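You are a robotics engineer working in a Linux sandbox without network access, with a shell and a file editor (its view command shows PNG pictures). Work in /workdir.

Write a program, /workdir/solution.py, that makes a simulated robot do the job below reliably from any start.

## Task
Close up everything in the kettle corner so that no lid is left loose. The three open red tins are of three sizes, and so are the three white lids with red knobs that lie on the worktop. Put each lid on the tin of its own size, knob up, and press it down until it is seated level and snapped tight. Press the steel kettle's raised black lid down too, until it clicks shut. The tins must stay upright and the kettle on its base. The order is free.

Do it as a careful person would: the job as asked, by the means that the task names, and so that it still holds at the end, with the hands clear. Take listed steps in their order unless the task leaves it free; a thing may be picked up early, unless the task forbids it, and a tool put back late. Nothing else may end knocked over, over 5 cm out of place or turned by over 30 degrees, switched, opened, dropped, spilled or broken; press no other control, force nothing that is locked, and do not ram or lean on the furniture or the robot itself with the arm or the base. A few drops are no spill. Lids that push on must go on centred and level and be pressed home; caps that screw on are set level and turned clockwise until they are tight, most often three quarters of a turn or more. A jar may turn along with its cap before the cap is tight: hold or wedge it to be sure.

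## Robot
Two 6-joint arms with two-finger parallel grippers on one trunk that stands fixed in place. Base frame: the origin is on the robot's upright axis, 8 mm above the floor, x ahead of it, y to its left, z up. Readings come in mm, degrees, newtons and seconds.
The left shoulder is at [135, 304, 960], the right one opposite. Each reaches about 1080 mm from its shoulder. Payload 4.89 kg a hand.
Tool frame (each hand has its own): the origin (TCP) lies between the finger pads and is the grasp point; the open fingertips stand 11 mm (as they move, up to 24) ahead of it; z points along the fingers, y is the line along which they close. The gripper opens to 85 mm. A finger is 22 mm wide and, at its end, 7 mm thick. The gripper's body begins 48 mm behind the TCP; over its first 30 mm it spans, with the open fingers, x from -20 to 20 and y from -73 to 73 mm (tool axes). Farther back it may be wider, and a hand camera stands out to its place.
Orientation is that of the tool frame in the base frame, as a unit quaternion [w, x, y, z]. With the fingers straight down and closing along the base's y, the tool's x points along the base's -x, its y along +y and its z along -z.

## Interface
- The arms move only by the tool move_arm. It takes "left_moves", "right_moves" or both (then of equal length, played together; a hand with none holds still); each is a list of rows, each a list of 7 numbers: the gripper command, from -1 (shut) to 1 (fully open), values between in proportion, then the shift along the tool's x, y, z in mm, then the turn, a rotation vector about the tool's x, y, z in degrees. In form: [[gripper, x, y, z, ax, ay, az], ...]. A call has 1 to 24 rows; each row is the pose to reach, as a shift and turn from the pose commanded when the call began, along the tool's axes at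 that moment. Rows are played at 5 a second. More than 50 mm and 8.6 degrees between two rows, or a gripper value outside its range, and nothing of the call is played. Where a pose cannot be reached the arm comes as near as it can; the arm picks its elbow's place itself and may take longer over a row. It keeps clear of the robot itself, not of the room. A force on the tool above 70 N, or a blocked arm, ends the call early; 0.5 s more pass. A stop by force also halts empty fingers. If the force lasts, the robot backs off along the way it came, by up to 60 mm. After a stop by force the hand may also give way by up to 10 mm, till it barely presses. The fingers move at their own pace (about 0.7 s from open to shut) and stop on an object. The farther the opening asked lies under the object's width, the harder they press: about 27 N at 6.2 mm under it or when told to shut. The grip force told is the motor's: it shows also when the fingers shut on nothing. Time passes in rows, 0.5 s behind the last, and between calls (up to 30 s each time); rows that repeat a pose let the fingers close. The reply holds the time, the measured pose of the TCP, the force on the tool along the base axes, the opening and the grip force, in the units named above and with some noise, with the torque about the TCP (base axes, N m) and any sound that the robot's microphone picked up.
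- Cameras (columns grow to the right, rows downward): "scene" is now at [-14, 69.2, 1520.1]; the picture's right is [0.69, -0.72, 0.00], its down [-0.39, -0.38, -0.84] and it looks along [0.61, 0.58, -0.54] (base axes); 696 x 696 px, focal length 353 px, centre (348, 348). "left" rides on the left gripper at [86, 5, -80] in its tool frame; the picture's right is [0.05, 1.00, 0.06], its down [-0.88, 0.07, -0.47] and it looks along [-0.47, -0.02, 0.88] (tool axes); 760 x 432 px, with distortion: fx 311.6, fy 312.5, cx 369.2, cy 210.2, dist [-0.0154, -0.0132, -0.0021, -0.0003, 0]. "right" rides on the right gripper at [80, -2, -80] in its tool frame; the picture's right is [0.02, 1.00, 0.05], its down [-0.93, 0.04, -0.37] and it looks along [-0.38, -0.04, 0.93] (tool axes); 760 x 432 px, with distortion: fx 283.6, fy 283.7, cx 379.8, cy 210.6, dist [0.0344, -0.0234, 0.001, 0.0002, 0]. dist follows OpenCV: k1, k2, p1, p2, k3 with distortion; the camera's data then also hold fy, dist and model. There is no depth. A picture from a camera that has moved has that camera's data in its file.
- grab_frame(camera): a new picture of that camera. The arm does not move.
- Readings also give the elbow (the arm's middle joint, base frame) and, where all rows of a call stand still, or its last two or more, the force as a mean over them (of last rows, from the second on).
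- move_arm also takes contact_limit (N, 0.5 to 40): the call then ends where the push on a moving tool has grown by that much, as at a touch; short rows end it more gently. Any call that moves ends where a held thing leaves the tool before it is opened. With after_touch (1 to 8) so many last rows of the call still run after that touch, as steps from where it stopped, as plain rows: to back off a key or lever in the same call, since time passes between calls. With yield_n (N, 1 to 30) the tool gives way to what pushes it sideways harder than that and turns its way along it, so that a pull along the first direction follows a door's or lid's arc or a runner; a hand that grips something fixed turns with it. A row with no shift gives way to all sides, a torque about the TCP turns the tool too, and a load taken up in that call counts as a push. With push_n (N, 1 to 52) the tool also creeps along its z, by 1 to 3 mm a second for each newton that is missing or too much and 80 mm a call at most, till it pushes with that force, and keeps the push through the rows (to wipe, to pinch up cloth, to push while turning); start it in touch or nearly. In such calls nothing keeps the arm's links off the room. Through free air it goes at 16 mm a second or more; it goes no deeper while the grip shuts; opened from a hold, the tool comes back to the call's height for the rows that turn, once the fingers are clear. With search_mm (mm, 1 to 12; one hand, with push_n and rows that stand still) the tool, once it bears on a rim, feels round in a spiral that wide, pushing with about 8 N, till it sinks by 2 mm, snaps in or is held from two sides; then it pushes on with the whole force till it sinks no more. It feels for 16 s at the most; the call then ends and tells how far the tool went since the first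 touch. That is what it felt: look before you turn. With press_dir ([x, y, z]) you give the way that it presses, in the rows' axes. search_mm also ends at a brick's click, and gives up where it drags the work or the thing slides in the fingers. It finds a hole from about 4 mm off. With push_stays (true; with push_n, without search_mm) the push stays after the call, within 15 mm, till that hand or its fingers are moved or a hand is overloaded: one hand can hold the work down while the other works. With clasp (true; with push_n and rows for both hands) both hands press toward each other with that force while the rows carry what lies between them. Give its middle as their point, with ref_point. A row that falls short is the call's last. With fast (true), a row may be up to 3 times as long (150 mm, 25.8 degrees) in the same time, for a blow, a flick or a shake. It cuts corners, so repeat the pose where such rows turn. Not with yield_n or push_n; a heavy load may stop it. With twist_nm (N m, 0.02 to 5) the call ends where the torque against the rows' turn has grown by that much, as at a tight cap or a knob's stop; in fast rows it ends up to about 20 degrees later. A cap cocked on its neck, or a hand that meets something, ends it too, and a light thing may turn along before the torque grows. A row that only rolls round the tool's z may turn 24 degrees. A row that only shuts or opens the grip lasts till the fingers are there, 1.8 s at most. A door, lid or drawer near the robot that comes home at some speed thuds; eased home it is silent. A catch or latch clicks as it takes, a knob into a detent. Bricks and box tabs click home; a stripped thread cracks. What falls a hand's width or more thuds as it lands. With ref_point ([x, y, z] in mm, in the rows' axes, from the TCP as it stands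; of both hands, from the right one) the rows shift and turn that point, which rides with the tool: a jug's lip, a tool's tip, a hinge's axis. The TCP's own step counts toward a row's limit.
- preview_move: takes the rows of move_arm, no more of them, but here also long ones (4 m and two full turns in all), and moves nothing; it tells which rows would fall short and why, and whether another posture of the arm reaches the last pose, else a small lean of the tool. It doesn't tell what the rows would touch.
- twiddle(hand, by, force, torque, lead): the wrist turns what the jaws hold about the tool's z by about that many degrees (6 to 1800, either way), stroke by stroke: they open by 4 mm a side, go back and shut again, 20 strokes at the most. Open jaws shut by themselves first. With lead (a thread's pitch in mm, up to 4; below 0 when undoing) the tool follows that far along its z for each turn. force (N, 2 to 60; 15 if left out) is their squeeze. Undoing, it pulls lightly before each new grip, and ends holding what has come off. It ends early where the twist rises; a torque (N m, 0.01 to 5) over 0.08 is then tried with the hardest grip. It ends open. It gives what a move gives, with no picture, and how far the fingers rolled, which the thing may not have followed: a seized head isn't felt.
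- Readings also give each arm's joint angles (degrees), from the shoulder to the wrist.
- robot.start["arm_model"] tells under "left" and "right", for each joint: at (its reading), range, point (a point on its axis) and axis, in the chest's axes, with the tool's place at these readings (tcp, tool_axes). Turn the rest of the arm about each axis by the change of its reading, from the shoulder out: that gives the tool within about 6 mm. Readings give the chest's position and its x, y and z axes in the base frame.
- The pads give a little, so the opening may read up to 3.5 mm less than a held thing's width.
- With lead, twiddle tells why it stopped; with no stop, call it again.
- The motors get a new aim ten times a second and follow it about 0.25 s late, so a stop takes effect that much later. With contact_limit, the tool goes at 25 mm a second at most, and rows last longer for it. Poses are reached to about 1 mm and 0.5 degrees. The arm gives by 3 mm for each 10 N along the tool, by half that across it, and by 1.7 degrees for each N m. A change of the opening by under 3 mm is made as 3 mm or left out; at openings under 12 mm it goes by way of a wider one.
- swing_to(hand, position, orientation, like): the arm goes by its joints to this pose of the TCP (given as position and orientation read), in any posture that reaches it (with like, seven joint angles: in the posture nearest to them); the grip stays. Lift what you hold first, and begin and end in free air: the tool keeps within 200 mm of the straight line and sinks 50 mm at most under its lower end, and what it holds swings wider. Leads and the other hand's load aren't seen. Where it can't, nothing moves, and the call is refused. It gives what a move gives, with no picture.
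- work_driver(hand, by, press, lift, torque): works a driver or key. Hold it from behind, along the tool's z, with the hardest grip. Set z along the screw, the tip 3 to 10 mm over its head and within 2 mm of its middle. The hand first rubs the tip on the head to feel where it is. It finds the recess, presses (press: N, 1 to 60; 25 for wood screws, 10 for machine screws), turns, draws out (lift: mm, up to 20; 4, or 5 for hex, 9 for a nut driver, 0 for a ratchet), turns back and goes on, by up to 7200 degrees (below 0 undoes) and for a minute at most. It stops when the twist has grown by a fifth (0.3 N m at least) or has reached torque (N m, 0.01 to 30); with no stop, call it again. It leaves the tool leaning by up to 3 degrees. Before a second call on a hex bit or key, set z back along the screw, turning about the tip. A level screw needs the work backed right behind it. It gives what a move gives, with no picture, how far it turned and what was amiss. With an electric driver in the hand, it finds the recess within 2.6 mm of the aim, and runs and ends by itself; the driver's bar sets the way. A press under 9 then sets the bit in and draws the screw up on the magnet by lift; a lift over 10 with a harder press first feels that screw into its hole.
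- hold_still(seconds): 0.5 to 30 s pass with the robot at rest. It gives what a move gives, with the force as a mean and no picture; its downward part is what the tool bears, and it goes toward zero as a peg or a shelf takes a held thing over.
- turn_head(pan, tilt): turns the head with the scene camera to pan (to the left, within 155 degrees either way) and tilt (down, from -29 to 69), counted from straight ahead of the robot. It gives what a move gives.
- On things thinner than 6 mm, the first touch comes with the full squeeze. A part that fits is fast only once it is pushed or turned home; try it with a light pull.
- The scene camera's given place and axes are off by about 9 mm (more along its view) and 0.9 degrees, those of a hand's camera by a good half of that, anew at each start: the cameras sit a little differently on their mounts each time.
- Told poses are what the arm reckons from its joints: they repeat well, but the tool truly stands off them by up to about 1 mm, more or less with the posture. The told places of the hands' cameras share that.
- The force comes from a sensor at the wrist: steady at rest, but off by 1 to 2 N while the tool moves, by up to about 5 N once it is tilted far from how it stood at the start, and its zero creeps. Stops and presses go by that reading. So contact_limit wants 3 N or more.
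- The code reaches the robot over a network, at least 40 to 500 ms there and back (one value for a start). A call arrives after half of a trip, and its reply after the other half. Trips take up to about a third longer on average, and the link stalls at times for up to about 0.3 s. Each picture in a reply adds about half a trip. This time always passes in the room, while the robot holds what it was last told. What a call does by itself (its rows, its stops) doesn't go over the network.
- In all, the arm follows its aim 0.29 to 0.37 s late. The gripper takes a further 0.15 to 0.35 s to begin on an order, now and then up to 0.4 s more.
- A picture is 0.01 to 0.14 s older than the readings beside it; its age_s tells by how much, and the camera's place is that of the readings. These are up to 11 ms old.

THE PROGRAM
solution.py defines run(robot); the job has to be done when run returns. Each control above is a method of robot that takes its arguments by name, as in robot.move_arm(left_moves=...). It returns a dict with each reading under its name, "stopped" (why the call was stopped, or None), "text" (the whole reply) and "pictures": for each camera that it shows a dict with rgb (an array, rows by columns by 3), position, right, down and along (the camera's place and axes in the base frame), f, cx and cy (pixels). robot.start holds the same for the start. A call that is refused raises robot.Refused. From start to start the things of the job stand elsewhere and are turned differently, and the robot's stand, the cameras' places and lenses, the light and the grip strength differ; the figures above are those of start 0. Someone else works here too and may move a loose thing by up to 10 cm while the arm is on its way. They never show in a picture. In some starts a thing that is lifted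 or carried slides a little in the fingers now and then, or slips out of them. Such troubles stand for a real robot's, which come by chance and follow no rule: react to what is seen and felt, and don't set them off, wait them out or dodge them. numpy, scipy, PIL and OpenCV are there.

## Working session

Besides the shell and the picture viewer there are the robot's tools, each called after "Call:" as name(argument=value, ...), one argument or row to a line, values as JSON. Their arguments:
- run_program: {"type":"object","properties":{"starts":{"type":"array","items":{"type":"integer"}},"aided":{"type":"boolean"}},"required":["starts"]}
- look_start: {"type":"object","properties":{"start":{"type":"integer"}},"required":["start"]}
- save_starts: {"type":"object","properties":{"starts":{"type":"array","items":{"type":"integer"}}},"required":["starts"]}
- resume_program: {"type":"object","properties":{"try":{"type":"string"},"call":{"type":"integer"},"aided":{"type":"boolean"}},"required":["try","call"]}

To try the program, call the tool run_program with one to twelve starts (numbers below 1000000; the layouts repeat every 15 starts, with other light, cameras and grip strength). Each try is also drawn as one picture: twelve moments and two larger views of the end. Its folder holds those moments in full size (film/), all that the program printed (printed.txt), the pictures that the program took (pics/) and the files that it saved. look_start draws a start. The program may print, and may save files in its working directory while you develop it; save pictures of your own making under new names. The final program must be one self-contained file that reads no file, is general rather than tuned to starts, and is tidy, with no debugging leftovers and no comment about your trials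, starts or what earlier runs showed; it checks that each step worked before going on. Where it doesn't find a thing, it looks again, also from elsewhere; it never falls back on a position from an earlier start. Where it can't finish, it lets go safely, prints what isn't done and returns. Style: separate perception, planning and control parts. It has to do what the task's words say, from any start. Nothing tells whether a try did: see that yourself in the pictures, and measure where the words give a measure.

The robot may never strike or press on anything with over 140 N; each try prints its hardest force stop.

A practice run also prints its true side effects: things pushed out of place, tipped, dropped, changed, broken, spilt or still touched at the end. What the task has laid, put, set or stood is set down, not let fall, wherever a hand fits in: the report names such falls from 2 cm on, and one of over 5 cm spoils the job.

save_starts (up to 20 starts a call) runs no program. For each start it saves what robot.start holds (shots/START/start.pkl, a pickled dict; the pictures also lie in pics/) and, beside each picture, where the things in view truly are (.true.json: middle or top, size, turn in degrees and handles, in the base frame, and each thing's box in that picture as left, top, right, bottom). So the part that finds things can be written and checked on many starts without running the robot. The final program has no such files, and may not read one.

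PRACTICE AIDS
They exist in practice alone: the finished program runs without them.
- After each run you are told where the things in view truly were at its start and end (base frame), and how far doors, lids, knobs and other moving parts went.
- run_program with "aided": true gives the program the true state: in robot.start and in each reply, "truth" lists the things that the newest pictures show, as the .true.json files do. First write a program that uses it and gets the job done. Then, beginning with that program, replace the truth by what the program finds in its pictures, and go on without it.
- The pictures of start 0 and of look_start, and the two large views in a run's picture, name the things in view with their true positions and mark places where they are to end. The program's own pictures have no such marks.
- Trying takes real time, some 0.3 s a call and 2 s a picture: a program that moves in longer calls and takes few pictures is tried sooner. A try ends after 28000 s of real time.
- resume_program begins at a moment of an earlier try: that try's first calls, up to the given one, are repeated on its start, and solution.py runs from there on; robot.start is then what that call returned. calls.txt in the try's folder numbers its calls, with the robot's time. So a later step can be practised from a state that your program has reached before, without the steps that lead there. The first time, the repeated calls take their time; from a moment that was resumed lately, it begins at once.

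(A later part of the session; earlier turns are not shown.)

```bash
cd /workdir && cat src/0_head.py src/2_planning.py
```

```text
"""Close the kettle's lid and snap each white lid onto the red tin of its own size.

Perception  finds round lids, tin rims and the kettle in the pictures.
Planning    picks hands, hand poses and routes that are in reach and clear of things.
Control     drives one hand: free moves, moves to a touch, gripping and pressing.
The job     ties them together, checks every step and tries again where one fails.

Lengths are in mm, angles in degrees, forces in newtons, places in the base frame.
"""
import itertools
from contextlib import contextmanager
from dataclasses import dataclass, field, replace
from functools import partial

import cv2
import numpy as np
from scipy import ndimage
from scipy.optimize import least_squares, minimize
from scipy.spatial.transform import Rotation

UP = np.array([0.0, 0.0, 1.0])

# Rough heights that only aim the first looks; the true ones are measured.
USUAL_WORKTOP = 905.0
USUAL_TIN_HEIGHT = 105.0

TIN_COUNT = 3
LID_OVERHANG = 5.0      # a lid's radius beyond the inner radius of its tin
LID_THICKNESS = 4.5
KNOB_MIDDLE = 16.0      # a knob's widest part, above the lid's upper face
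KNOB_TOP = 23.0
KNOB_WIDTHS = (18.0, 28.0)

FINGER_LENGTH = 23.5    # from the TCP to the tips of nearly shut fingers
FINGER_HALF_WIDTH = 11.0
FULL_OPENING = 85.0
PICK_OPENING = 48.0


class StepFailed(Exception):
    """A step did not have the effect that it should have had."""


def unit(v):
    return v / np.linalg.norm(v, axis=-1, keepdims=True)


def level(degrees):
    """Level unit vector(s) with the given bearing(s)."""
    a = np.radians(degrees)
    return np.stack([np.cos(a), np.sin(a), np.zeros_like(a)], -1)


def bearing(v):
    return float(np.degrees(np.arctan2(v[1], v[0])))


def gap(a, b):
    """Distance between two places as seen from above."""
    return float(np.hypot(a[0] - b[0], a[1] - b[1]))


def at_height(point, z):
    return np.array([point[0], point[1], z])


# ======================================================================================
# Planning
# ======================================================================================

LOOK_HEIGHT = 410.0     # of the TCP over the worktop: above all that stands on it
FLAT_LEAN = 75          # of fingers that have to reach as far as they can
HOVER = 14.0            # of a held lid over its tin
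TIN_SHIFT = 40.0        # how far a tin that is in the way may be moved

# The looks of a survey: how far aside and back from the middle of the work the hand is,
# how far it is turned, and how far beyond the middle its camera aims.
SURVEY = ((170, 40, 80, -100), (60, 0, 15, 100), (-190, -20, 40, 300), (-190, 80, 15, -40),
          (-150, 280, 15, 380), (40, 280, 20, 380))


@dataclass(eq=False)
class Pair:
    """A tin and the lid of its size."""
    tin: Disc
    lid: Disc
    closed: bool = False

    @property
    def name(self):
        return f"the tin of about {round(2 * self.tin.radius + 6, -1):.0f} mm"

    @property
    def seat(self):
        """Where the lid's centre is when it lies on the tin."""
        return self.tin.centre + LID_THICKNESS * UP


@dataclass
class Scene:
    """What is known of the worktop; middle is the middle of the work, at the worktop's height."""
    middle: np.ndarray
    discs: list = field(default_factory=list)
    pairs: list = field(default_factory=list)
    kettle: Kettle = None

    def relocate(self, disc, centre):
        """Note where a disc is now; a closed tin goes with its lid."""
        disc.centre = centre
        for pair in self.pairs:
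            if pair.closed and pair.lid is disc:
                pair.tin.centre = at_height(centre, pair.tin.centre[2])

    def take_in(self, measured):
        """Merge measured discs with the known ones, by size; return those that were seen."""
        seen = []
        for disc in measured:
            known = next((d for d in self.discs
                          if d.kind == disc.kind and abs(d.radius - disc.radius) < 2.4), None)
            if known is None:
                self.discs.append(disc)
            else:
                self.relocate(known, disc.centre)
            seen.append(known or disc)
        for tin, lid in itertools.permutations(self.discs, 2):
            taken = any(p.tin is tin or p.lid is lid for p in self.pairs)
            if ((tin.kind, lid.kind) == ("tin", "lid") and not taken
                    and abs(lid.radius - tin.radius - LID_OVERHANG) < 2.4):
                self.pairs.append(Pair(tin, lid))
        return seen

    def columns(self, without=()):
        """What stands on the worktop, as upright cylinders: rows of x, y, radius, top."""
        rows = []
        for disc in self.discs:
            if disc not in without:
                x, y, z = disc.centre
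                if disc.kind == "tin":
                    rows.append([x, y, disc.radius + LID_OVERHANG, z])
                else:
                    rows += [[x, y, disc.radius, z], [x, y, KNOB_WIDTHS[1] / 2, z + KNOB_TOP]]
        if self.kettle is not None:
            parts = [(0, 45, 0, 88), (0, 235, 0, 72), (-11, 255, 0, 14), (100, 225, 0, 30),
                     (-100, 45, 0, 30)]
            if not self.kettle.shut:
                parts += [(58, 340, 0, 24), (55, 330, 40, 18), (55, 330, -40, 18)]
            for out, up, aside, radius in parts:
                x, y, z = self.kettle.point(out, up, aside)
                rows.append([x, y, radius, z])
        return np.array(rows).reshape(-1, 4)

    def overhang(self, point):
        """How far a point lies outside the stretch of worktop that the known things mark out."""
        corners = self.columns()[:, :2].astype(np.float32)
        inside = cv2.pointPolygonTest(cv2.convexHull(corners), tuple(map(float, point[:2])), True)
        return max(0.0, -inside)


@dataclass(frozen=True, eq=False)
class Pose:
    """A hand pose. The fingers lean from straight down toward the heading, camera in front.

    The heading is not wrapped: it tells which way round the wrist has rolled.
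    """
    position: np.ndarray
    heading: float
    lean: float

    @property
    def axes(self):
        c, s = np.cos(np.radians(self.lean)), np.sin(np.radians(self.lean))
        ahead = level(self.heading)
        return np.column_stack([c * ahead + s * UP, level(self.heading - 90), s * ahead - c * UP])

    def point(self, local):
        return self.position + np.asarray(local) @ self.axes.T

    def shifted(self, shift):
        return replace(self, position=self.position + shift)

    def placing(self, local, target):
        """The same orientation, with a point of the tool frame brought to the target."""
        return self.shifted(target - self.point(local))

    def steps_to(self, goal, stride):
        """Poses on the straight way to the goal, each within one row's limits of the last."""
        shift = goal.position - self.position
        turn, tilt = goal.heading - self.heading, goal.lean - self.lean
        count = int(max(np.linalg.norm(shift) / stride, np.hypot(turn, tilt) / 7)) + 1
        return [Pose(self.position + t * shift, self.heading + t * turn, self.lean + t * tilt)
                for t in np.arange(1, count + 1) / count]


@dataclass
class Posture:
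    """How an arm stands for a pose."""
    stretch: float      # from the shoulder to the wrist
    ahead: float        # the level part of it
    roll: float         # of the last joint
    skew: float         # of the tool out of the arm's plane
    balls: np.ndarray   # cover forearm and wrist: rows of x, y, z, radius

    def excess(self, reserve=0.0):
        """How far it is too stretched, too folded, too rolled and too skewed."""
        return np.maximum(0, [self.stretch - 811 + 40 * reserve,
                              max(280 - self.stretch, 150 - self.ahead) + 80 * reserve,
                              abs(self.roll) - 170 + 12 * reserve,
                              abs(self.skew) - 42 + 12 * reserve])

    @property
    def possible(self):
        return not self.excess().any()


class Arm:
    """Closed-form kinematics of one arm, with its elbow up."""

    def __init__(self, start, side):
        model = start["arm_model"][side]
        points, tcp = np.array(model["point"]), np.array(model["tcp"])
        normal, tool_z = unit(np.array(model["axis"][1])), np.array(model["tool_axes"][2])
        self.base = points[0] + start["chest position"]
        self.outer = np.sign(self.base[1])
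        self.forearm_aside, self.wrist_aside = (points[[3, 5]] - points[0]) @ normal
        self.upper_arm = np.linalg.norm(np.cross(points[3] - points[1], normal))
        self.forearm = np.linalg.norm(np.cross(points[4] - points[3], normal))
        self.wrist = np.linalg.norm(np.cross(tcp - points[5], tool_z))
        self.hand = (tcp - points[5]) @ tool_z

    def posture(self, pose):
        x, _, z = pose.axes.T
        crossing = pose.position - self.hand * z
        sine = self.wrist_aside / max(gap(crossing, self.base), abs(self.wrist_aside))
        plane = bearing(crossing - self.base) - np.degrees(np.arcsin(sine))
        out, normal = level(plane), level(plane + 90)
        link = unit(np.cross(z, normal))
        corner = crossing - self.wrist * link
        ahead, up = (corner - self.base) @ out, corner[2] - self.base[2]
        stretch = np.hypot(ahead, up)
        cosine = (stretch ** 2 + self.upper_arm ** 2 - self.forearm ** 2) / (
            2 * stretch * self.upper_arm)
        rise = np.arctan2(up, ahead) + np.arccos(np.clip(cosine, -1, 1))
        elbow = (self.base + self.upper_arm * (np.cos(rise) * out + np.sin(rise) * UP)
                 + self.forearm_aside * normal)
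        forearm_end = corner + (self.forearm_aside - self.wrist_aside) * normal
        centres = np.vstack([np.linspace(elbow, forearm_end, 7), (forearm_end + corner) / 2,
                             corner, (corner + crossing) / 2, crossing])
        roll = np.degrees(np.arctan2(np.cross(x, link) @ z, x @ link))
        roll += 360 * round((pose.heading - plane - roll) / 360) - 180
        return Posture(stretch, ahead, roll, np.degrees(np.arcsin(z @ normal)),
                       np.column_stack([centres, np.full(len(centres), 58.0)]))

    def nearest(self, pose, reserve=0.4):
        """The pose, or one close to it that the arm reaches with some reserve."""
        for _ in range(150):
            posture = self.posture(pose)
            stretched, folded, rolled, skewed = posture.excess(reserve)
            if stretched or folded:
                out = level(bearing(pose.position - self.base))
                pose = pose.shifted(-6 * out if stretched else 6 * out)
            elif rolled:
                pose = replace(pose, heading=pose.heading - 2 * np.sign(posture.roll))
            elif skewed:
                pose = replace(pose, lean=pose.lean - 2)
            else:
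                break
        return pose

    def heading(self, target, turn):
        """The heading that is turned outward by this much from pointing at the target."""
        return bearing(target - self.base) + 180 - self.outer * (180 - turn)


@dataclass
class Space:
    """The room that one arm has: its hand, as balls in the tool frame, among the columns."""
    arm: Arm
    balls: np.ndarray
    columns: np.ndarray
    floor: float

    @classmethod
    def of(cls, arm, scene, opening, carried=None, without=()):
        """carried: points that cover a held lid, in the tool frame."""
        balls = [(0, 0, -65, 25), (0, 0, -105, 44), (0, 0, -150, 44), (0, 0, -195, 44),
                 (50, 0, -105, 25), (85, 0, -88, 30)]
        for side in (-1, 1):
            balls += [(0, side * opening / 2, 10, 13), (0, side * (opening / 2 + 4), -12, 15),
                      (0, side * (opening / 2 + 14), -36, 20),
                      (0, side * (opening / 4 + 32), -62, 23)]
        if carried is not None:
            balls += [(*point, 6) for point in carried]
        return cls(arm, np.array(balls, float), scene.columns(without), scene.middle[2])

    def room(self, pose, posture=None):
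        """Distance of the arm from each column and, last, from the worktop."""
        posture = posture or self.arm.posture(pose)
        hand = np.column_stack([pose.point(self.balls[:, :3]), self.balls[:, 3]])
        balls = np.vstack([hand, posture.balls])[:, None]
        aside = np.linalg.norm(balls[..., :2] - self.columns[:, :2], axis=-1) - self.columns[:, 2]
        above = balls[..., 2] - self.columns[:, 3]
        apart = np.where((aside > 0) & (above > 0), np.hypot(aside, above),
                         np.maximum(aside, above))
        return (np.hstack([apart, balls[..., 2] - self.floor]) - balls[..., 3]).min(0)

    def strain(self, pose):
        """Zero for an easy, roomy pose; more as it nears a limit; infinite beyond one."""
        posture = self.arm.posture(pose)
        if not posture.possible:
            return np.inf
        room = self.room(pose, posture)[:-1].min(initial=np.inf)
        if room < 2 or posture.balls[:, 2].min() < self.floor + 100:
            return np.inf
        return np.sum((posture.excess(1.0) / [30, 80, 12, 12]) ** 2) + max(0, 2 - room / 20) ** 2

    def effort(self, pose):
        """The strain of coming down to a pose from above the tins."""
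        strain = self.strain(pose)
        if np.isfinite(strain):
            strain += self.strain(pose.shifted(25 * UP))
            strain += min(self.strain(pose.shifted(130 * UP)), 1.5)
        return strain

    def route(self, start, goal, lowest=-np.inf):
        """Waypoints to the goal: up, across at the lowest height that is clear, and down."""
        at_ends = np.minimum(self.room(start), self.room(goal)) - 1.5
        excused = self.arm.posture(start).excess()

        def passable(a, b, margin):
            needed = np.minimum(margin, at_ends)
            for pose in a.steps_to(b, 15.0):
                posture = self.arm.posture(pose)
                if any(posture.excess(-0.1) > excused) or any(self.room(pose, posture) < needed):
                    return False
            return True

        base = max(start.position[2], goal.position[2], lowest)
        heights = np.arange(base, max(base, self.floor + LOOK_HEIGHT) + 30, 25.0)
        for margin, lean, reserve, z in itertools.product((25, 6), (0, 12, 24), (0.2, 0.6, 2.0),
                                                          heights):
            a, b = (Pose(at_height(p.position, z), p.heading, p.lean + lean) for p in (start, goal))
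            across = a.steps_to(b, 15.0)
            high = [self.arm.nearest(p, reserve) for p in (a, across[len(across) // 2], b)]
            way = [start, *high, goal]
            if all(passable(p, q, margin) for p, q in zip(way, way[1:])):
                return way[1:]
        raise StepFailed("there is no clear way for the arm")


def rest_pose(arm, worktop):
    """High in front of its own shoulder, out of the other arm's way."""
    place = arm.base + [290, -80 * arm.outer, 0]
    return Pose(at_height(place, worktop + LOOK_HEIGHT + 15), 180 - 90 * arm.outer, 0.0)


def looking_at(arm, camera, pose, target):
    """A pose near the given one, leaning so that the target shows well clear of the fingers."""
    for _ in range(4):
        _, down, along = camera.rays((target - pose.position) @ pose.axes)
        lean = pose.lean - np.degrees(np.arctan2(down, along)) - 12
        pose = arm.nearest(replace(pose, lean=np.clip(lean, 0, 60)), 0.7)
    return pose


def survey_poses(arm, camera, middle):
    """Looks at the work that differ enough in place, heading and lean to calibrate the camera."""
    toward = bearing(middle - arm.base)
    ahead, outward = level(toward), arm.outer * level(toward + 90)
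    poses = []
    for aside, back, turn, beyond in SURVEY:
        place = middle + aside * outward - back * ahead + LOOK_HEIGHT * UP
        poses.append(looking_at(arm, camera, Pose(place, arm.heading(middle, turn), 30.0),
                                middle + beyond * ahead))
    return poses


def orientations(arm, target, lean):
    """Poses at the target with this lean, for all headings that the wrist may roll to."""
    return [Pose(target, arm.heading(target, turn), lean) for turn in range(0, 390, 10)]


def grip_point(lean):
    """Centre of a gripped lid in the tool frame: knob between the pads, tips just above it."""
    c, s = np.cos(np.radians(lean)), np.sin(np.radians(lean))
    depth = (KNOB_MIDDLE - 2.0 - FINGER_HALF_WIDTH * s) / c
    return np.array([-KNOB_MIDDLE * s, 0.0, FINGER_LENGTH - depth + KNOB_MIDDLE * c])


def plan_pick(space, pair, heading):
    """Ways to take a lid so that it can also be seated, as (cost, gripping pose)."""
    def options(target, lean):
        poses = [p.placing(grip_point(lean), target) for p in orientations(space.arm, target, lean)]
        return [(c, pose) for c, pose in zip(map(space.effort, poses), poses) if np.isfinite(c)]

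    plans = []
    for lean in range(0, 55, 6):
        seats = options(pair.seat, lean)
        for cost, pose in options(pair.lid.centre, lean) if seats else []:
            cost += min(c + abs(seat.heading - pose.heading) / 150 for c, seat in seats)
            plans.append((cost + ((lean - 18) / 25) ** 2 + abs(pose.heading - heading) / 300, pose))
    return plans


def plan_seat(space, pair, pose, held):
    """The best pose that puts a held lid on its tin; the lean stays, to keep the lid level."""
    def cost(seat):
        return (space.strain(seat) + space.strain(seat.shifted(20 * UP))
                + abs(seat.heading - pose.heading) / 150)

    seats = [p.placing(held, pair.seat)
             for p in [pose] + orientations(space.arm, pair.seat, pose.lean)]
    seat = min(seats, key=cost)
    if not np.isfinite(cost(seat)):
        raise StepFailed("the tin is out of reach with this grip")
    return seat


def plan_tin_look(space, scene, camera, pair, seat, held, coming_from):
    """Poses beside the seat from which the camera sees the tin's rim past the held lid."""
    def share_seen(pose):
        rim = pair.tin.centre + (pair.tin.radius + 6) * level(np.arange(0, 360, 15.0))
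        eye, lid = pose.point(camera.position), pose.point(held)
        passing = eye + (rim - eye) * (lid[2] - eye[2]) / (rim[:, 2:] - eye[2])
        past_lid = np.linalg.norm(passing - lid, axis=1) > pair.lid.radius
        local = (rim - pose.position) @ pose.axes
        at_tips = camera.position + (local - camera.position) * (
            FINGER_LENGTH - camera.position[2]) / np.maximum(local[:, 2:] - camera.position[2], 1)
        pixels = camera.pixels(camera.rays(local))
        inside = np.all((pixels > 4) & (pixels < np.array(camera.rgb.shape[1::-1]) - 5), axis=1)
        return np.mean(past_lid & inside & (at_tips[:, 0] > -20))

    looks = []
    apart = pair.tin.radius + pair.lid.radius
    for way, out, up in itertools.product(range(0, 360, 20), (12, 30), (20, 45, 70, 110)):
        pose = seat.shifted((apart + out) * level(way) + up * UP)
        share = share_seen(pose)
        if share > 0.7:
            eye = pose.point(camera.position)
            slant = gap(eye, pair.tin.centre) / (eye[2] - pair.tin.centre[2])
            looks.append((10 * (1 - share) + 2 * slant + up / 100 + space.strain(pose) / 2
                          + scene.overhang(pose.point(held)) / 25
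                          + gap(pose.position, coming_from) / 300, pose))
    return [pose for cost, pose in sorted(looks, key=lambda look: look[0]) if np.isfinite(cost)]


def plan_hover(space, seat):
    """A pose just over the seat, drawn aside so that the camera sees half of the rim."""
    hovers = {turn: seat.shifted(HOVER * UP - 32 * level(seat.heading + turn))
              for turn in range(-90, 91, 30)}
    costs = {turn: space.strain(pose) + abs(turn) / 30 for turn, pose in hovers.items()}
    if not np.isfinite(min(costs.values())):
        raise StepFailed("there is no room beside the tin")
    return hovers[min(costs, key=costs.get)]


def free_shifts(scene, tin):
    """Short moves that keep a tin clear of the other things and on the known worktop."""
    others = scene.columns(without=[tin])

    def is_free(place):
        apart = np.linalg.norm(others[:, :2] - place[:2], axis=1) - others[:, 2] - tin.radius
        return apart.min() > 15 and scene.overhang(place) < 5

    return [s for s in TIN_SHIFT * level(np.arange(0, 360, 20.0)) if is_free(tin.centre + s)]


def plan_wall_grip(space, tin, shift, heading):
    """Ways to take an open tin by its wall and shift it, as (cost, gripping pose)."""
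    plans = []
    for lean, side in itertools.product(range(0, 50, 8), (-90, 90)):
        for pose in orientations(space.arm, tin.centre, lean):
            wall = tin.centre + (tin.radius + 1) * level(pose.heading + side) - 10 * UP
            pose = pose.placing((0.0, 0.0, FINGER_LENGTH - 12), wall)
            plans.append((space.effort(pose) + space.effort(pose.shifted(shift))
                          + (lean / 40) ** 2 + abs(pose.heading - heading) / 300, pose))
    return [plan for plan in plans if np.isfinite(plan[0])]


def plan_put_down(space, scene, pose, held):
    """The best pose that lays a held lid on a free spot among the things on the worktop."""
    def cost(option):
        return (space.effort(option) + gap(option.position, pose.position) / 300
                + abs(option.heading - pose.heading) / 150)

    spots = plane_grid(scene.middle + LID_THICKNESS * UP, 300.0, 30.0).reshape(-1, 3)
    options = [p.placing(held, spot) for spot in spots if not scene.overhang(spot)
               for p in [pose] + orientations(space.arm, spot, pose.lean)[::4]]
    best = min(options, key=cost, default=None)
    if best is None or not np.isfinite(cost(best)):
        raise StepFailed("there is no free spot for the lid")
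    return best


def kettle_spot(kettle, pose):
    """Where the lid is pushed: at its knob or, with fingers held out flat, on its near side."""
    if pose.lean < FLAT_LEAN:
        return kettle.LID_KNOB
    along, above, aside = kettle.LID_SIDE
    return along, above, np.copysign(aside, np.sin(np.radians(kettle.yaw - pose.heading)))


def kettle_sweep(kettle, pose):
    """Poses that bring shut fingers from behind the raised lid, round its hinge, to above it."""
    along, above, aside = kettle_spot(kettle, pose)
    fingertips = (0.0, 0.0, FINGER_LENGTH - 8)
    places = [kettle.lid_point(kettle.OPEN_ANGLE, along, above + 50, aside)]
    places += [kettle.lid_point(angle, along, above + 20, aside)
               for angle in np.linspace(kettle.OPEN_ANGLE, 12, 8)]
    return [pose.placing(fingertips, place) for place in places]


def kettle_press(kettle, pose):
    """The pose in which the fingers' lowest edge rests on the shut lid."""
    edge = (-FINGER_HALF_WIDTH * min(1.0, pose.lean / 20), 0.0, FINGER_LENGTH - 1)
    return pose.placing(edge, kettle.lid_point(0.0, *kettle_spot(kettle, pose)))


def plan_kettle(space, kettle, heading):
    """Ways to close the kettle, as (cost, a pose with the hand's orientation)."""
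    plans = []
    for lean in (*range(10, FLAT_LEAN, 10), FLAT_LEAN):
        for pose in orientations(space.arm, kettle.foot, lean):
            sweep = kettle_sweep(kettle, pose)
            postures = [space.arm.posture(p) for p in sweep[3::2] + [kettle_press(kettle, pose)]]
            if all(posture.possible for posture in postures):
                cost = (space.strain(sweep[0]) + max(p.excess(1.0)[0] for p in postures) / 30
                        + ((lean - 35) / 40) ** 2 + 2 * (lean == FLAT_LEAN)
                        + abs(pose.heading - heading) / 300)
                plans.append((cost, pose))
    return [plan for plan in plans if np.isfinite(plan[0])]
```

```bash
cd /workdir && cat src/3_control.py src/4_job.py
```

```text
# ======================================================================================
# Control
# ======================================================================================

class Hand:
    """One hand with its camera."""

    def __init__(self, robot, side):
        self.robot, self.side = robot, side
        self.arm = Arm(robot.start, side)
        self.reply = robot.start
        self.opening = FULL_OPENING
        self.sounds = ""
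        self.mount = None       # correction of the camera, once it is calibrated
        self.lid = None         # the lid in the fingers ...
        self.held = None        # ... and its centre in the tool frame
        self.pose = Pose(np.zeros(3), 180.0, 0.0)
        self._adopt_measured_pose()
        self.camera = View(robot.start["pictures"][side])   # placed in the tool frame
        self.camera.position = (self.camera.position - self.pose.position) @ self.aimed_axes
        self.camera.axes = self.aimed_axes.T @ self.camera.axes

    def reading(self, name):
        return np.array(self.reply[f"{self.side}_{name}"], float)

    def measured(self):
        """Position and axes of the tool as last read."""
        w, x, y, z = self.reading("orientation")
        return self.reading("position"), Rotation.from_quat([x, y, z, w]).as_matrix()

    def to_tool(self, point):
        position, axes = self.measured()
        return (point - position) @ axes

    def to_base(self, local):
        position, axes = self.measured()
        return position + axes @ local

    def holds_lid(self):
        return self.lid is not None and self.reading("opening") > 6

    def _adopt_measured_pose(self):
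        position, self.aimed_axes = self.measured()
        heading = bearing(self.aimed_axes[:, 1]) + 90
        heading += 360 * round((self.pose.heading - heading) / 360)
        self.pose = Pose(position, heading, np.degrees(np.arcsin(self.aimed_axes[2, 0])))

    def _play(self, poses, **options):
        """Play the poses as rows; tell why that stopped early, if it did."""
        grip = 2 * self.opening / FULL_OPENING - 1
        for first in range(0, len(poses), 24):
            batch = poses[first:first + 24]
            rows = []
            for pose in batch:
                shift = (pose.position - self.pose.position) @ self.aimed_axes
                turn = Rotation.from_matrix(self.aimed_axes.T @ pose.axes).as_rotvec(degrees=True)
                rows.append([grip, *shift.tolist(), *turn.tolist()])
            try:
                self.reply = self.robot.move_arm(**{f"{self.side}_moves": rows}, **options)
            except self.robot.Refused as refusal:
                raise StepFailed(f"a move was refused: {refusal}") from refusal
            self.sounds += f" {self.reply.get('heard', '')}"
            if self.reply["stopped"]:
                self._adopt_measured_pose()
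                return self.reply["stopped"]
            self.pose, self.aimed_axes = batch[-1], batch[-1].axes
        return None

    def _steps(self, waypoints, stride):
        legs = zip([self.pose, *waypoints], waypoints)
        return [pose for a, b in legs for pose in a.steps_to(b, stride)]

    def move(self, *waypoints):
        """Move through free air, and make sure of arriving with what is held."""
        stopped = self._play(self._steps(waypoints, 25.0 if self.lid else 40.0) + [waypoints[-1]])
        short = np.linalg.norm(self.reading("position") - waypoints[-1].position)
        if short > 1.5:
            self._adopt_measured_pose()
        if self.lid and not self.holds_lid():
            raise StepFailed("the lid slipped out of the fingers")
        if stopped or short > 8:
            raise StepFailed(stopped or f"the arm fell short by {short:.0f} mm")

    def feel(self, *waypoints, limit=4.0):
        """Move slowly until something is touched; tell whether it was."""
        return bool(self._play(self._steps(waypoints, 3.0), contact_limit=limit))

    def set_opening(self, opening):
        if opening != self.opening:
            self.opening = opening
            self._play([self.pose])

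    def press_until(self, sound, lowest):
        """Press down, harder step by step, until the sound is heard; tell whether it was.

        It also ends where the TCP sinks under the lowest height, as nothing firm is there.
        """
        def push(force):
            down = (-UP @ self.aimed_axes).tolist()
            stopped = self._play([self.pose] * 6, push_n=force, press_dir=down)
            self._adopt_measured_pose()
            return not stopped

        for force in (6.0, 12.0, 18.0, 25.0, 33.0, 42.0, 52.0):
            if not push(force) or sound in self.sounds or self.pose.position[2] < lowest:
                break
        push(1.5)
        return sound in self.sounds

    def look(self):
        reply = self.robot.grab_frame(camera=self.side)
        return View(reply["pictures"][self.side], np.zeros(6) if self.mount is None else self.mount)


# ======================================================================================
# The job
# ======================================================================================

@contextmanager
def noting_failure(doing):
    """Print why the enclosed step failed, and carry on."""
    try:
        yield
    except StepFailed as failure:
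        print(f"While {doing}: {failure}.")


class Job:
    ATTEMPTS = 6

    def __init__(self, robot):
        self.robot = robot
        self.hands = [Hand(robot, side) for side in ("left", "right")]
        self.resting = set()
        self.scene = Scene(USUAL_WORKTOP * UP)

    # ---- getting about ----

    def space(self, hand, opening=None, without=()):
        carried = None
        if hand.lid:
            outline = hand.lid.radius * level(np.arange(0, 360, 20.0)) @ hand.pose.axes
            carried = hand.held + np.vstack([outline, np.zeros(3)])
        return Space.of(hand.arm, self.scene,
                        hand.reading("opening") if opening is None else opening,
                        carried, (*without, hand.lid))

    def rest(self, hand):
        if hand not in self.resting:
            goal = rest_pose(hand.arm, self.scene.middle[2])
            hand.move(*self.space(hand).route(hand.pose, goal))
            self.resting.add(hand)

    def travel(self, hand, goal):
        """Bring a hand to a pose, over the tins and with the other hand out of the way."""
        for other in self.hands:
            if other is not hand:
                self.rest(other)
        self.resting.discard(hand)
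        lowest = -np.inf
        if gap(hand.pose.position, goal.position) > 60:
            lowest = max((d.centre[2] + 55 for d in self.scene.discs if d.kind == "tin"),
                         default=lowest)
        hand.move(*self.space(hand).route(hand.pose, goal, lowest))

    def choose(self, plan, tried=()):
        """The best hand and pose that plan(hand) offers; those like earlier tries rank lower."""
        def penalty(hand, pose):
            alike = sum(h is hand and abs(p.heading - pose.heading) < 15
                        and abs(p.lean - pose.lean) < 5 for h, p in tried)
            return alike + 0.3 * (hand.mount is None) + 0.2 * (hand in self.resting)

        offers = [(cost + penalty(hand, pose), hand, pose)
                  for hand in self.hands for cost, pose in plan(hand)]
        if not offers:
            raise StepFailed("neither hand can get at it")
        return min(offers, key=lambda offer: offer[0])[1:]

    # ---- looking ----

    def find_work(self):
        """Find the kettle corner with the head camera, looking round if need be."""
        middle = find_work_area(View(self.robot.start["pictures"]["scene"]))
        for pan in (0, 40, -40, 80, -80):
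            if middle is not None:
                break
            for hand in self.hands:
                self.rest(hand)
            self.robot.turn_head(pan=pan, tilt=35)
            reply = self.robot.grab_frame(camera="scene")
            middle = find_work_area(View(reply["pictures"]["scene"]))
        if middle is None:
            raise StepFailed("no tins or lids are in sight")
        self.scene.middle = middle

    def survey(self, hand, middle):
        """Measure all that a hand's camera sees from several places; return the things seen."""
        scene = self.scene
        views = []
        for pose in survey_poses(hand.arm, hand.camera, middle):
            with noting_failure("moving to look"):
                self.travel(hand, pose)
                hand.set_opening(0.0)
                views.append(hand.look())
        groups = group_sightings([s for view in views for s in find_lids_and_tins(view, middle)])
        groups.sort(key=lambda group: views.index(group[-1].view))
        if sum(map(len, groups)) < 7:
            return []
        discs, hand.mount = measure_discs(groups, views)
        lids = [d.centre[2] - LID_THICKNESS for d in discs if d.kind == "lid"]
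        if lids and not any(d.kind == "lid" for d in scene.discs):
            scene.middle = at_height(scene.middle, np.median(lids))
        seen = scene.take_in(discs)
        if scene.kettle is None or not scene.kettle.shut:
            kettle = find_kettle(views, at_height(middle, scene.middle[2]))
            if kettle is not None:
                scene.kettle = kettle
                seen.append(kettle)
        return seen

    def search(self, enough):
        """Survey from more and more places, with either hand, until enough has been seen."""
        scene = self.scene
        hands = sorted(self.hands, key=lambda h: (h in self.resting, gap(h.arm.base, scene.middle)))
        seen = set()
        for aside, hand in itertools.product((0, 170, -170), hands):
            middle = scene.middle + aside * level(bearing(scene.middle) + 90)
            if hand is hands[0] or gap(hand.arm.base, middle) < 1000:
                seen.update(self.survey(hand, middle))
                if enough(seen):
                    return
        raise StepFailed("not all of the things can be found")

    def calibrate(self, hand):
        """A hand's first survey also shows how its camera really sits."""
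        if hand.mount is None:
            self.survey(hand, self.scene.middle)

    def refresh(self, hand, view):
        """Update the places of the known things that a view shows; return those things."""
        scene = self.scene
        hidden = [hand.lid] + [pair.tin for pair in scene.pairs if pair.closed]
        seen = []
        for disc in scene.discs:
            if disc not in hidden:
                centre = find_again(view, disc, [d for d in scene.discs if d is not disc])
                if centre is not None:
                    scene.relocate(disc, centre)
                    seen.append(disc)
        return seen

    def check_held_lid(self, hand, view):
        """See where the lid sits in the fingers now."""
        hand.lid.centre = hand.to_base(hand.held)
        centre = find_held_lid(view, hand.lid)
        if centre is None:
            raise StepFailed("the lid does not sit right in the fingers")
        hand.lid.centre, hand.held = centre, hand.to_tool(centre)

    # ---- the kettle ----

    def close_kettle(self, tried, again):
        """Fold the lid down from behind with shut fingers, and press it until it clicks."""
        scene = self.scene
        if again:
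            self.search(lambda seen: scene.kettle in seen)
        hand, pose = self.choose(
            lambda h: plan_kettle(self.space(h, 0.0), scene.kettle, h.pose.heading), tried)
        tried.append((hand, pose))
        self.calibrate(hand)
        kettle = scene.kettle
        sweep, press = kettle_sweep(kettle, pose), kettle_press(kettle, pose)
        hand.set_opening(0.0)
        self.travel(hand, sweep[0])
        hand.sounds = ""
        touched = hand.feel(*sweep[1:], limit=4.0 + len(tried))
        if touched and gap(hand.pose.position, press.position) > 25:
            hand.move(hand.pose.shifted(20 * unit(level(kettle.yaw) + UP)))
            raise StepFailed("the lid does not give way")
        if not hand.feel(press.shifted(15 * UP), press.shifted(-30 * UP)):
            raise StepFailed("the fingers did not meet the lid")
        kettle.shut = hand.press_until("click", press.position[2] - 30)
        hand.move(hand.arm.nearest(hand.pose.shifted(40 * UP), 0.2))
        if not kettle.shut:
            raise StepFailed("the lid did not click")

    # ---- the tins ----

    def ways_to_pick(self, pair, hand):
        return plan_pick(self.space(hand, PICK_OPENING, [pair.lid]), pair, hand.pose.heading)

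    def pick_cost(self, pair):
        costs = [cost for hand in self.hands for cost, _ in self.ways_to_pick(pair, hand)]
        return min(costs, default=np.inf)

    def make_room(self, pair):
        """Shift the open tin next to a lid so that a hand can get at the lid."""
        tin = min((p.tin for p in self.scene.pairs if not p.closed),
                  key=lambda t: gap(t.centre, pair.lid.centre))
        home, options = tin.centre, [(np.inf, None)]
        for shift in free_shifts(self.scene, tin):
            tin.centre = home + shift
            options.append((self.pick_cost(pair), shift))
        tin.centre = home
        _, shift = min(options, key=lambda option: option[0])
        if shift is None:
            raise StepFailed("neither hand can get at the lid")
        self.shift_tin(tin, shift)

    def shift_tin(self, tin, shift):
        """Take an open tin by its wall, lift it just clear, and set it down beside its place."""
        hand, pose = self.choose(lambda h: plan_wall_grip(
            self.space(h, PICK_OPENING, [tin]), tin, shift, h.pose.heading))
        planned = tin.centre
        self.calibrate(hand)
        hand.set_opening(PICK_OPENING)
        self.travel(hand, hand.arm.nearest(pose.shifted(130 * UP), 0.2))
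        if tin not in self.refresh(hand, hand.look()) or gap(tin.centre, planned) > 12:
            raise StepFailed("the tin in the way is not where it was")
        pose = pose.shifted(tin.centre - planned)
        hand.move(pose.shifted(35 * UP))
        if hand.feel(pose):
            raise StepFailed("the fingers did not pass the wall of the tin in the way")
        hand.set_opening(0.0)
        if hand.reading("opening") < 1:
            raise StepFailed("the fingers missed the wall of the tin in the way")
        hand.feel(pose.shifted(4 * UP), pose.shifted(shift + 4 * UP), limit=10.0)
        hand.feel(hand.pose.shifted(-5 * UP))
        tin.centre = tin.centre + at_height(hand.pose.position - pose.position, 0)
        self.let_go(hand)
        self.refresh(hand, hand.look())

    def pick_lid(self, pair, tried):
        """Take a lid by its knob, following it if it is moved; return the hand that holds it."""
        lid = pair.lid
        for _ in range(4):
            if not np.isfinite(self.pick_cost(pair)):
                self.make_room(pair)
            hand, pose = self.choose(partial(self.ways_to_pick, pair), tried)
            local, planned = grip_point(pose.lean), lid.centre
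            self.calibrate(hand)
            hand.set_opening(PICK_OPENING)
            tried.append((hand, pose))
            for height in (130.0, 30.0):
                self.travel(hand, hand.arm.nearest(pose.shifted(height * UP), 0.2))
                if lid not in self.refresh(hand, hand.look()):
                    raise StepFailed("the lid is not where it was")
                pose = pose.placing(local, lid.centre)
                strain = self.space(hand, without=[lid]).strain(pose)
                if gap(lid.centre, planned) > 12 or not np.isfinite(strain):
                    tried.pop()
                    break
            else:
                self.grip_knob(hand, lid, pose)
                return hand
        raise StepFailed("the lid keeps moving")

    def grip_knob(self, hand, lid, pose):
        """Feel for the lid's face, grip the knob just above it, and lift."""
        hand.move(pose.shifted(24 * UP))
        touched = hand.feel(pose.shifted(-18 * UP))
        if not touched or hand.pose.position[2] > pose.position[2] + 5:
            raise StepFailed("the fingers did not come down beside the knob")
        hand.move(replace(pose, position=at_height(pose.position, hand.pose.position[2] + 3.5)))
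        hand.set_opening(0.0)
        if not KNOB_WIDTHS[0] < hand.reading("opening") < KNOB_WIDTHS[1]:
            raise StepFailed("the fingers missed the knob")
        hand.lid, hand.held = lid, hand.to_tool(lid.centre) * [1, 0, 1]
        self.check_held_lid(hand, hand.look())
        hand.move(hand.pose.shifted(25 * UP))

    def find_seat(self, hand, pair):
        """Carry the lid beside its tin, see where that stands now, and return the seating pose."""
        for _ in range(4):
            planned = pair.tin.centre
            seat = plan_seat(self.space(hand, without=[pair.tin]), pair, hand.pose, hand.held)
            looks = plan_tin_look(self.space(hand), self.scene, hand.camera, pair, seat, hand.held,
                                  hand.pose.position)
            if not looks:
                raise StepFailed("the tin cannot be seen past the lid")
            for pose in (looks[0], hand.arm.nearest(looks[0].shifted(170 * UP))):
                self.travel(hand, pose)
                view = hand.look()
                self.check_held_lid(hand, view)
                if pair.tin in self.refresh(hand, view):
                    break
            else:
                raise StepFailed("the tin is not where it was")
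            if gap(pair.tin.centre, planned) < 12:
                return seat.placing(hand.held, pair.seat)
        raise StepFailed("the tin keeps moving")

    def seat_lid(self, hand, pair):
        """Centre the held lid on its tin and press it home; tell whether it snapped."""
        def centred(height):
            return hand.pose.shifted(pair.seat + height * UP - hand.to_base(hand.held))

        seat = self.find_seat(hand, pair)
        hover = plan_hover(self.space(hand, without=[pair.tin]), seat)
        self.travel(hand, hover)
        view = hand.look()
        self.check_held_lid(hand, view)
        if not rim_shows(view, pair.tin, bearing(seat.position - hover.position)):
            return False
        hand.sounds = ""
        hand.move(centred(HOVER))
        lowest = centred(-5.0).position[2]
        if hand.feel(centred(-8.0)) and hand.holds_lid() and hand.press_until("snap", lowest):
            return True
        hand.move(centred(20.0))
        return False

    def close_tin(self, pair, tried, again):
        """Snap a lid onto its tin, let go, and see that it stays there."""
        if again:
            self.search(lambda seen: pair.lid in seen)
        hand = self.pick_lid(pair, tried)
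        if not any(self.seat_lid(hand, pair) for _ in range(3)):
            raise StepFailed("the lid did not snap")
        pair.lid.centre, pair.closed, hand.lid = pair.seat, True, None
        self.let_go(hand)
        if (pair.lid not in self.refresh(hand, hand.look())
                and pair.tin in self.survey(hand, self.scene.middle)):
            pair.closed = False
            raise StepFailed("the lid did not stay on")

    # ---- letting go ----

    def put_down(self, hand):
        """Lay the held lid on a free spot or, failing that, on whatever is below it."""
        with noting_failure("putting a lid down"):
            pose = plan_put_down(self.space(hand, PICK_OPENING), self.scene, hand.pose, hand.held)
            self.travel(hand, pose.shifted(35 * UP))
        if hand.holds_lid():
            height = hand.to_base(hand.held)[2] - self.scene.middle[2]
            hand.feel(hand.pose.shifted(-(height + 5) * UP))

    def let_go(self, hand):
        """Open the fingers, once what they hold is set down, and draw them up."""
        if hand.holds_lid():
            self.put_down(hand)
        if hand.lid:
            below = at_height(hand.to_base(hand.held), self.scene.middle[2] + LID_THICKNESS)
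            hand.lid.centre, hand.lid = below, None
        hand.set_opening(PICK_OPENING)
        hand.move(*(hand.arm.nearest(hand.pose.shifted(up * UP), 0.2) for up in (25, 70)))

    def free_hands(self):
        for hand in self.hands:
            if hand not in self.resting:
                with noting_failure("letting go"):
                    self.let_go(hand)

    # ---- all of it ----

    def attempt(self, name, close, is_closed):
        """Try to close a thing, afresh after each failure, until it is closed."""
        tried = []
        for count in range(self.ATTEMPTS):
            with noting_failure(f"closing {name}"):
                close(tried, again=count > 0)
            if is_closed():
                print(f"Closed {name}.")
                return
            self.free_hands()

    def close_everything(self):
        """The largest tin goes first, so that no lid passes over a tin that it would fit into."""
        scene = self.scene
        self.find_work()
        with noting_failure("looking round"):
            self.search(lambda seen: len(scene.pairs) >= TIN_COUNT and scene.kettle is not None)
        if scene.kettle is not None:
            self.attempt("the kettle", self.close_kettle, lambda: scene.kettle.shut)
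        for pair in sorted(scene.pairs, key=lambda p: -p.lid.radius):
            self.attempt(pair.name, partial(self.close_tin, pair), lambda: pair.closed)

    def report(self):
        scene = self.scene
        still_open = [pair.name for pair in scene.pairs if not pair.closed]
        if len(scene.pairs) < TIN_COUNT:
            still_open.append(f"{TIN_COUNT - len(scene.pairs)} tin(s) not found with a lid")
        if scene.kettle is None or not scene.kettle.shut:
            still_open.append("the kettle")
        print(f"Not closed: {', '.join(still_open)}." if still_open else "Everything is closed.")

    def run(self):
        with noting_failure("finding the kettle corner"):
            self.close_everything()
        for hand in self.hands:
            with noting_failure("taking a hand back"):
                self.rest(hand)
        self.report()


def run(robot):
    Job(robot).run()
```

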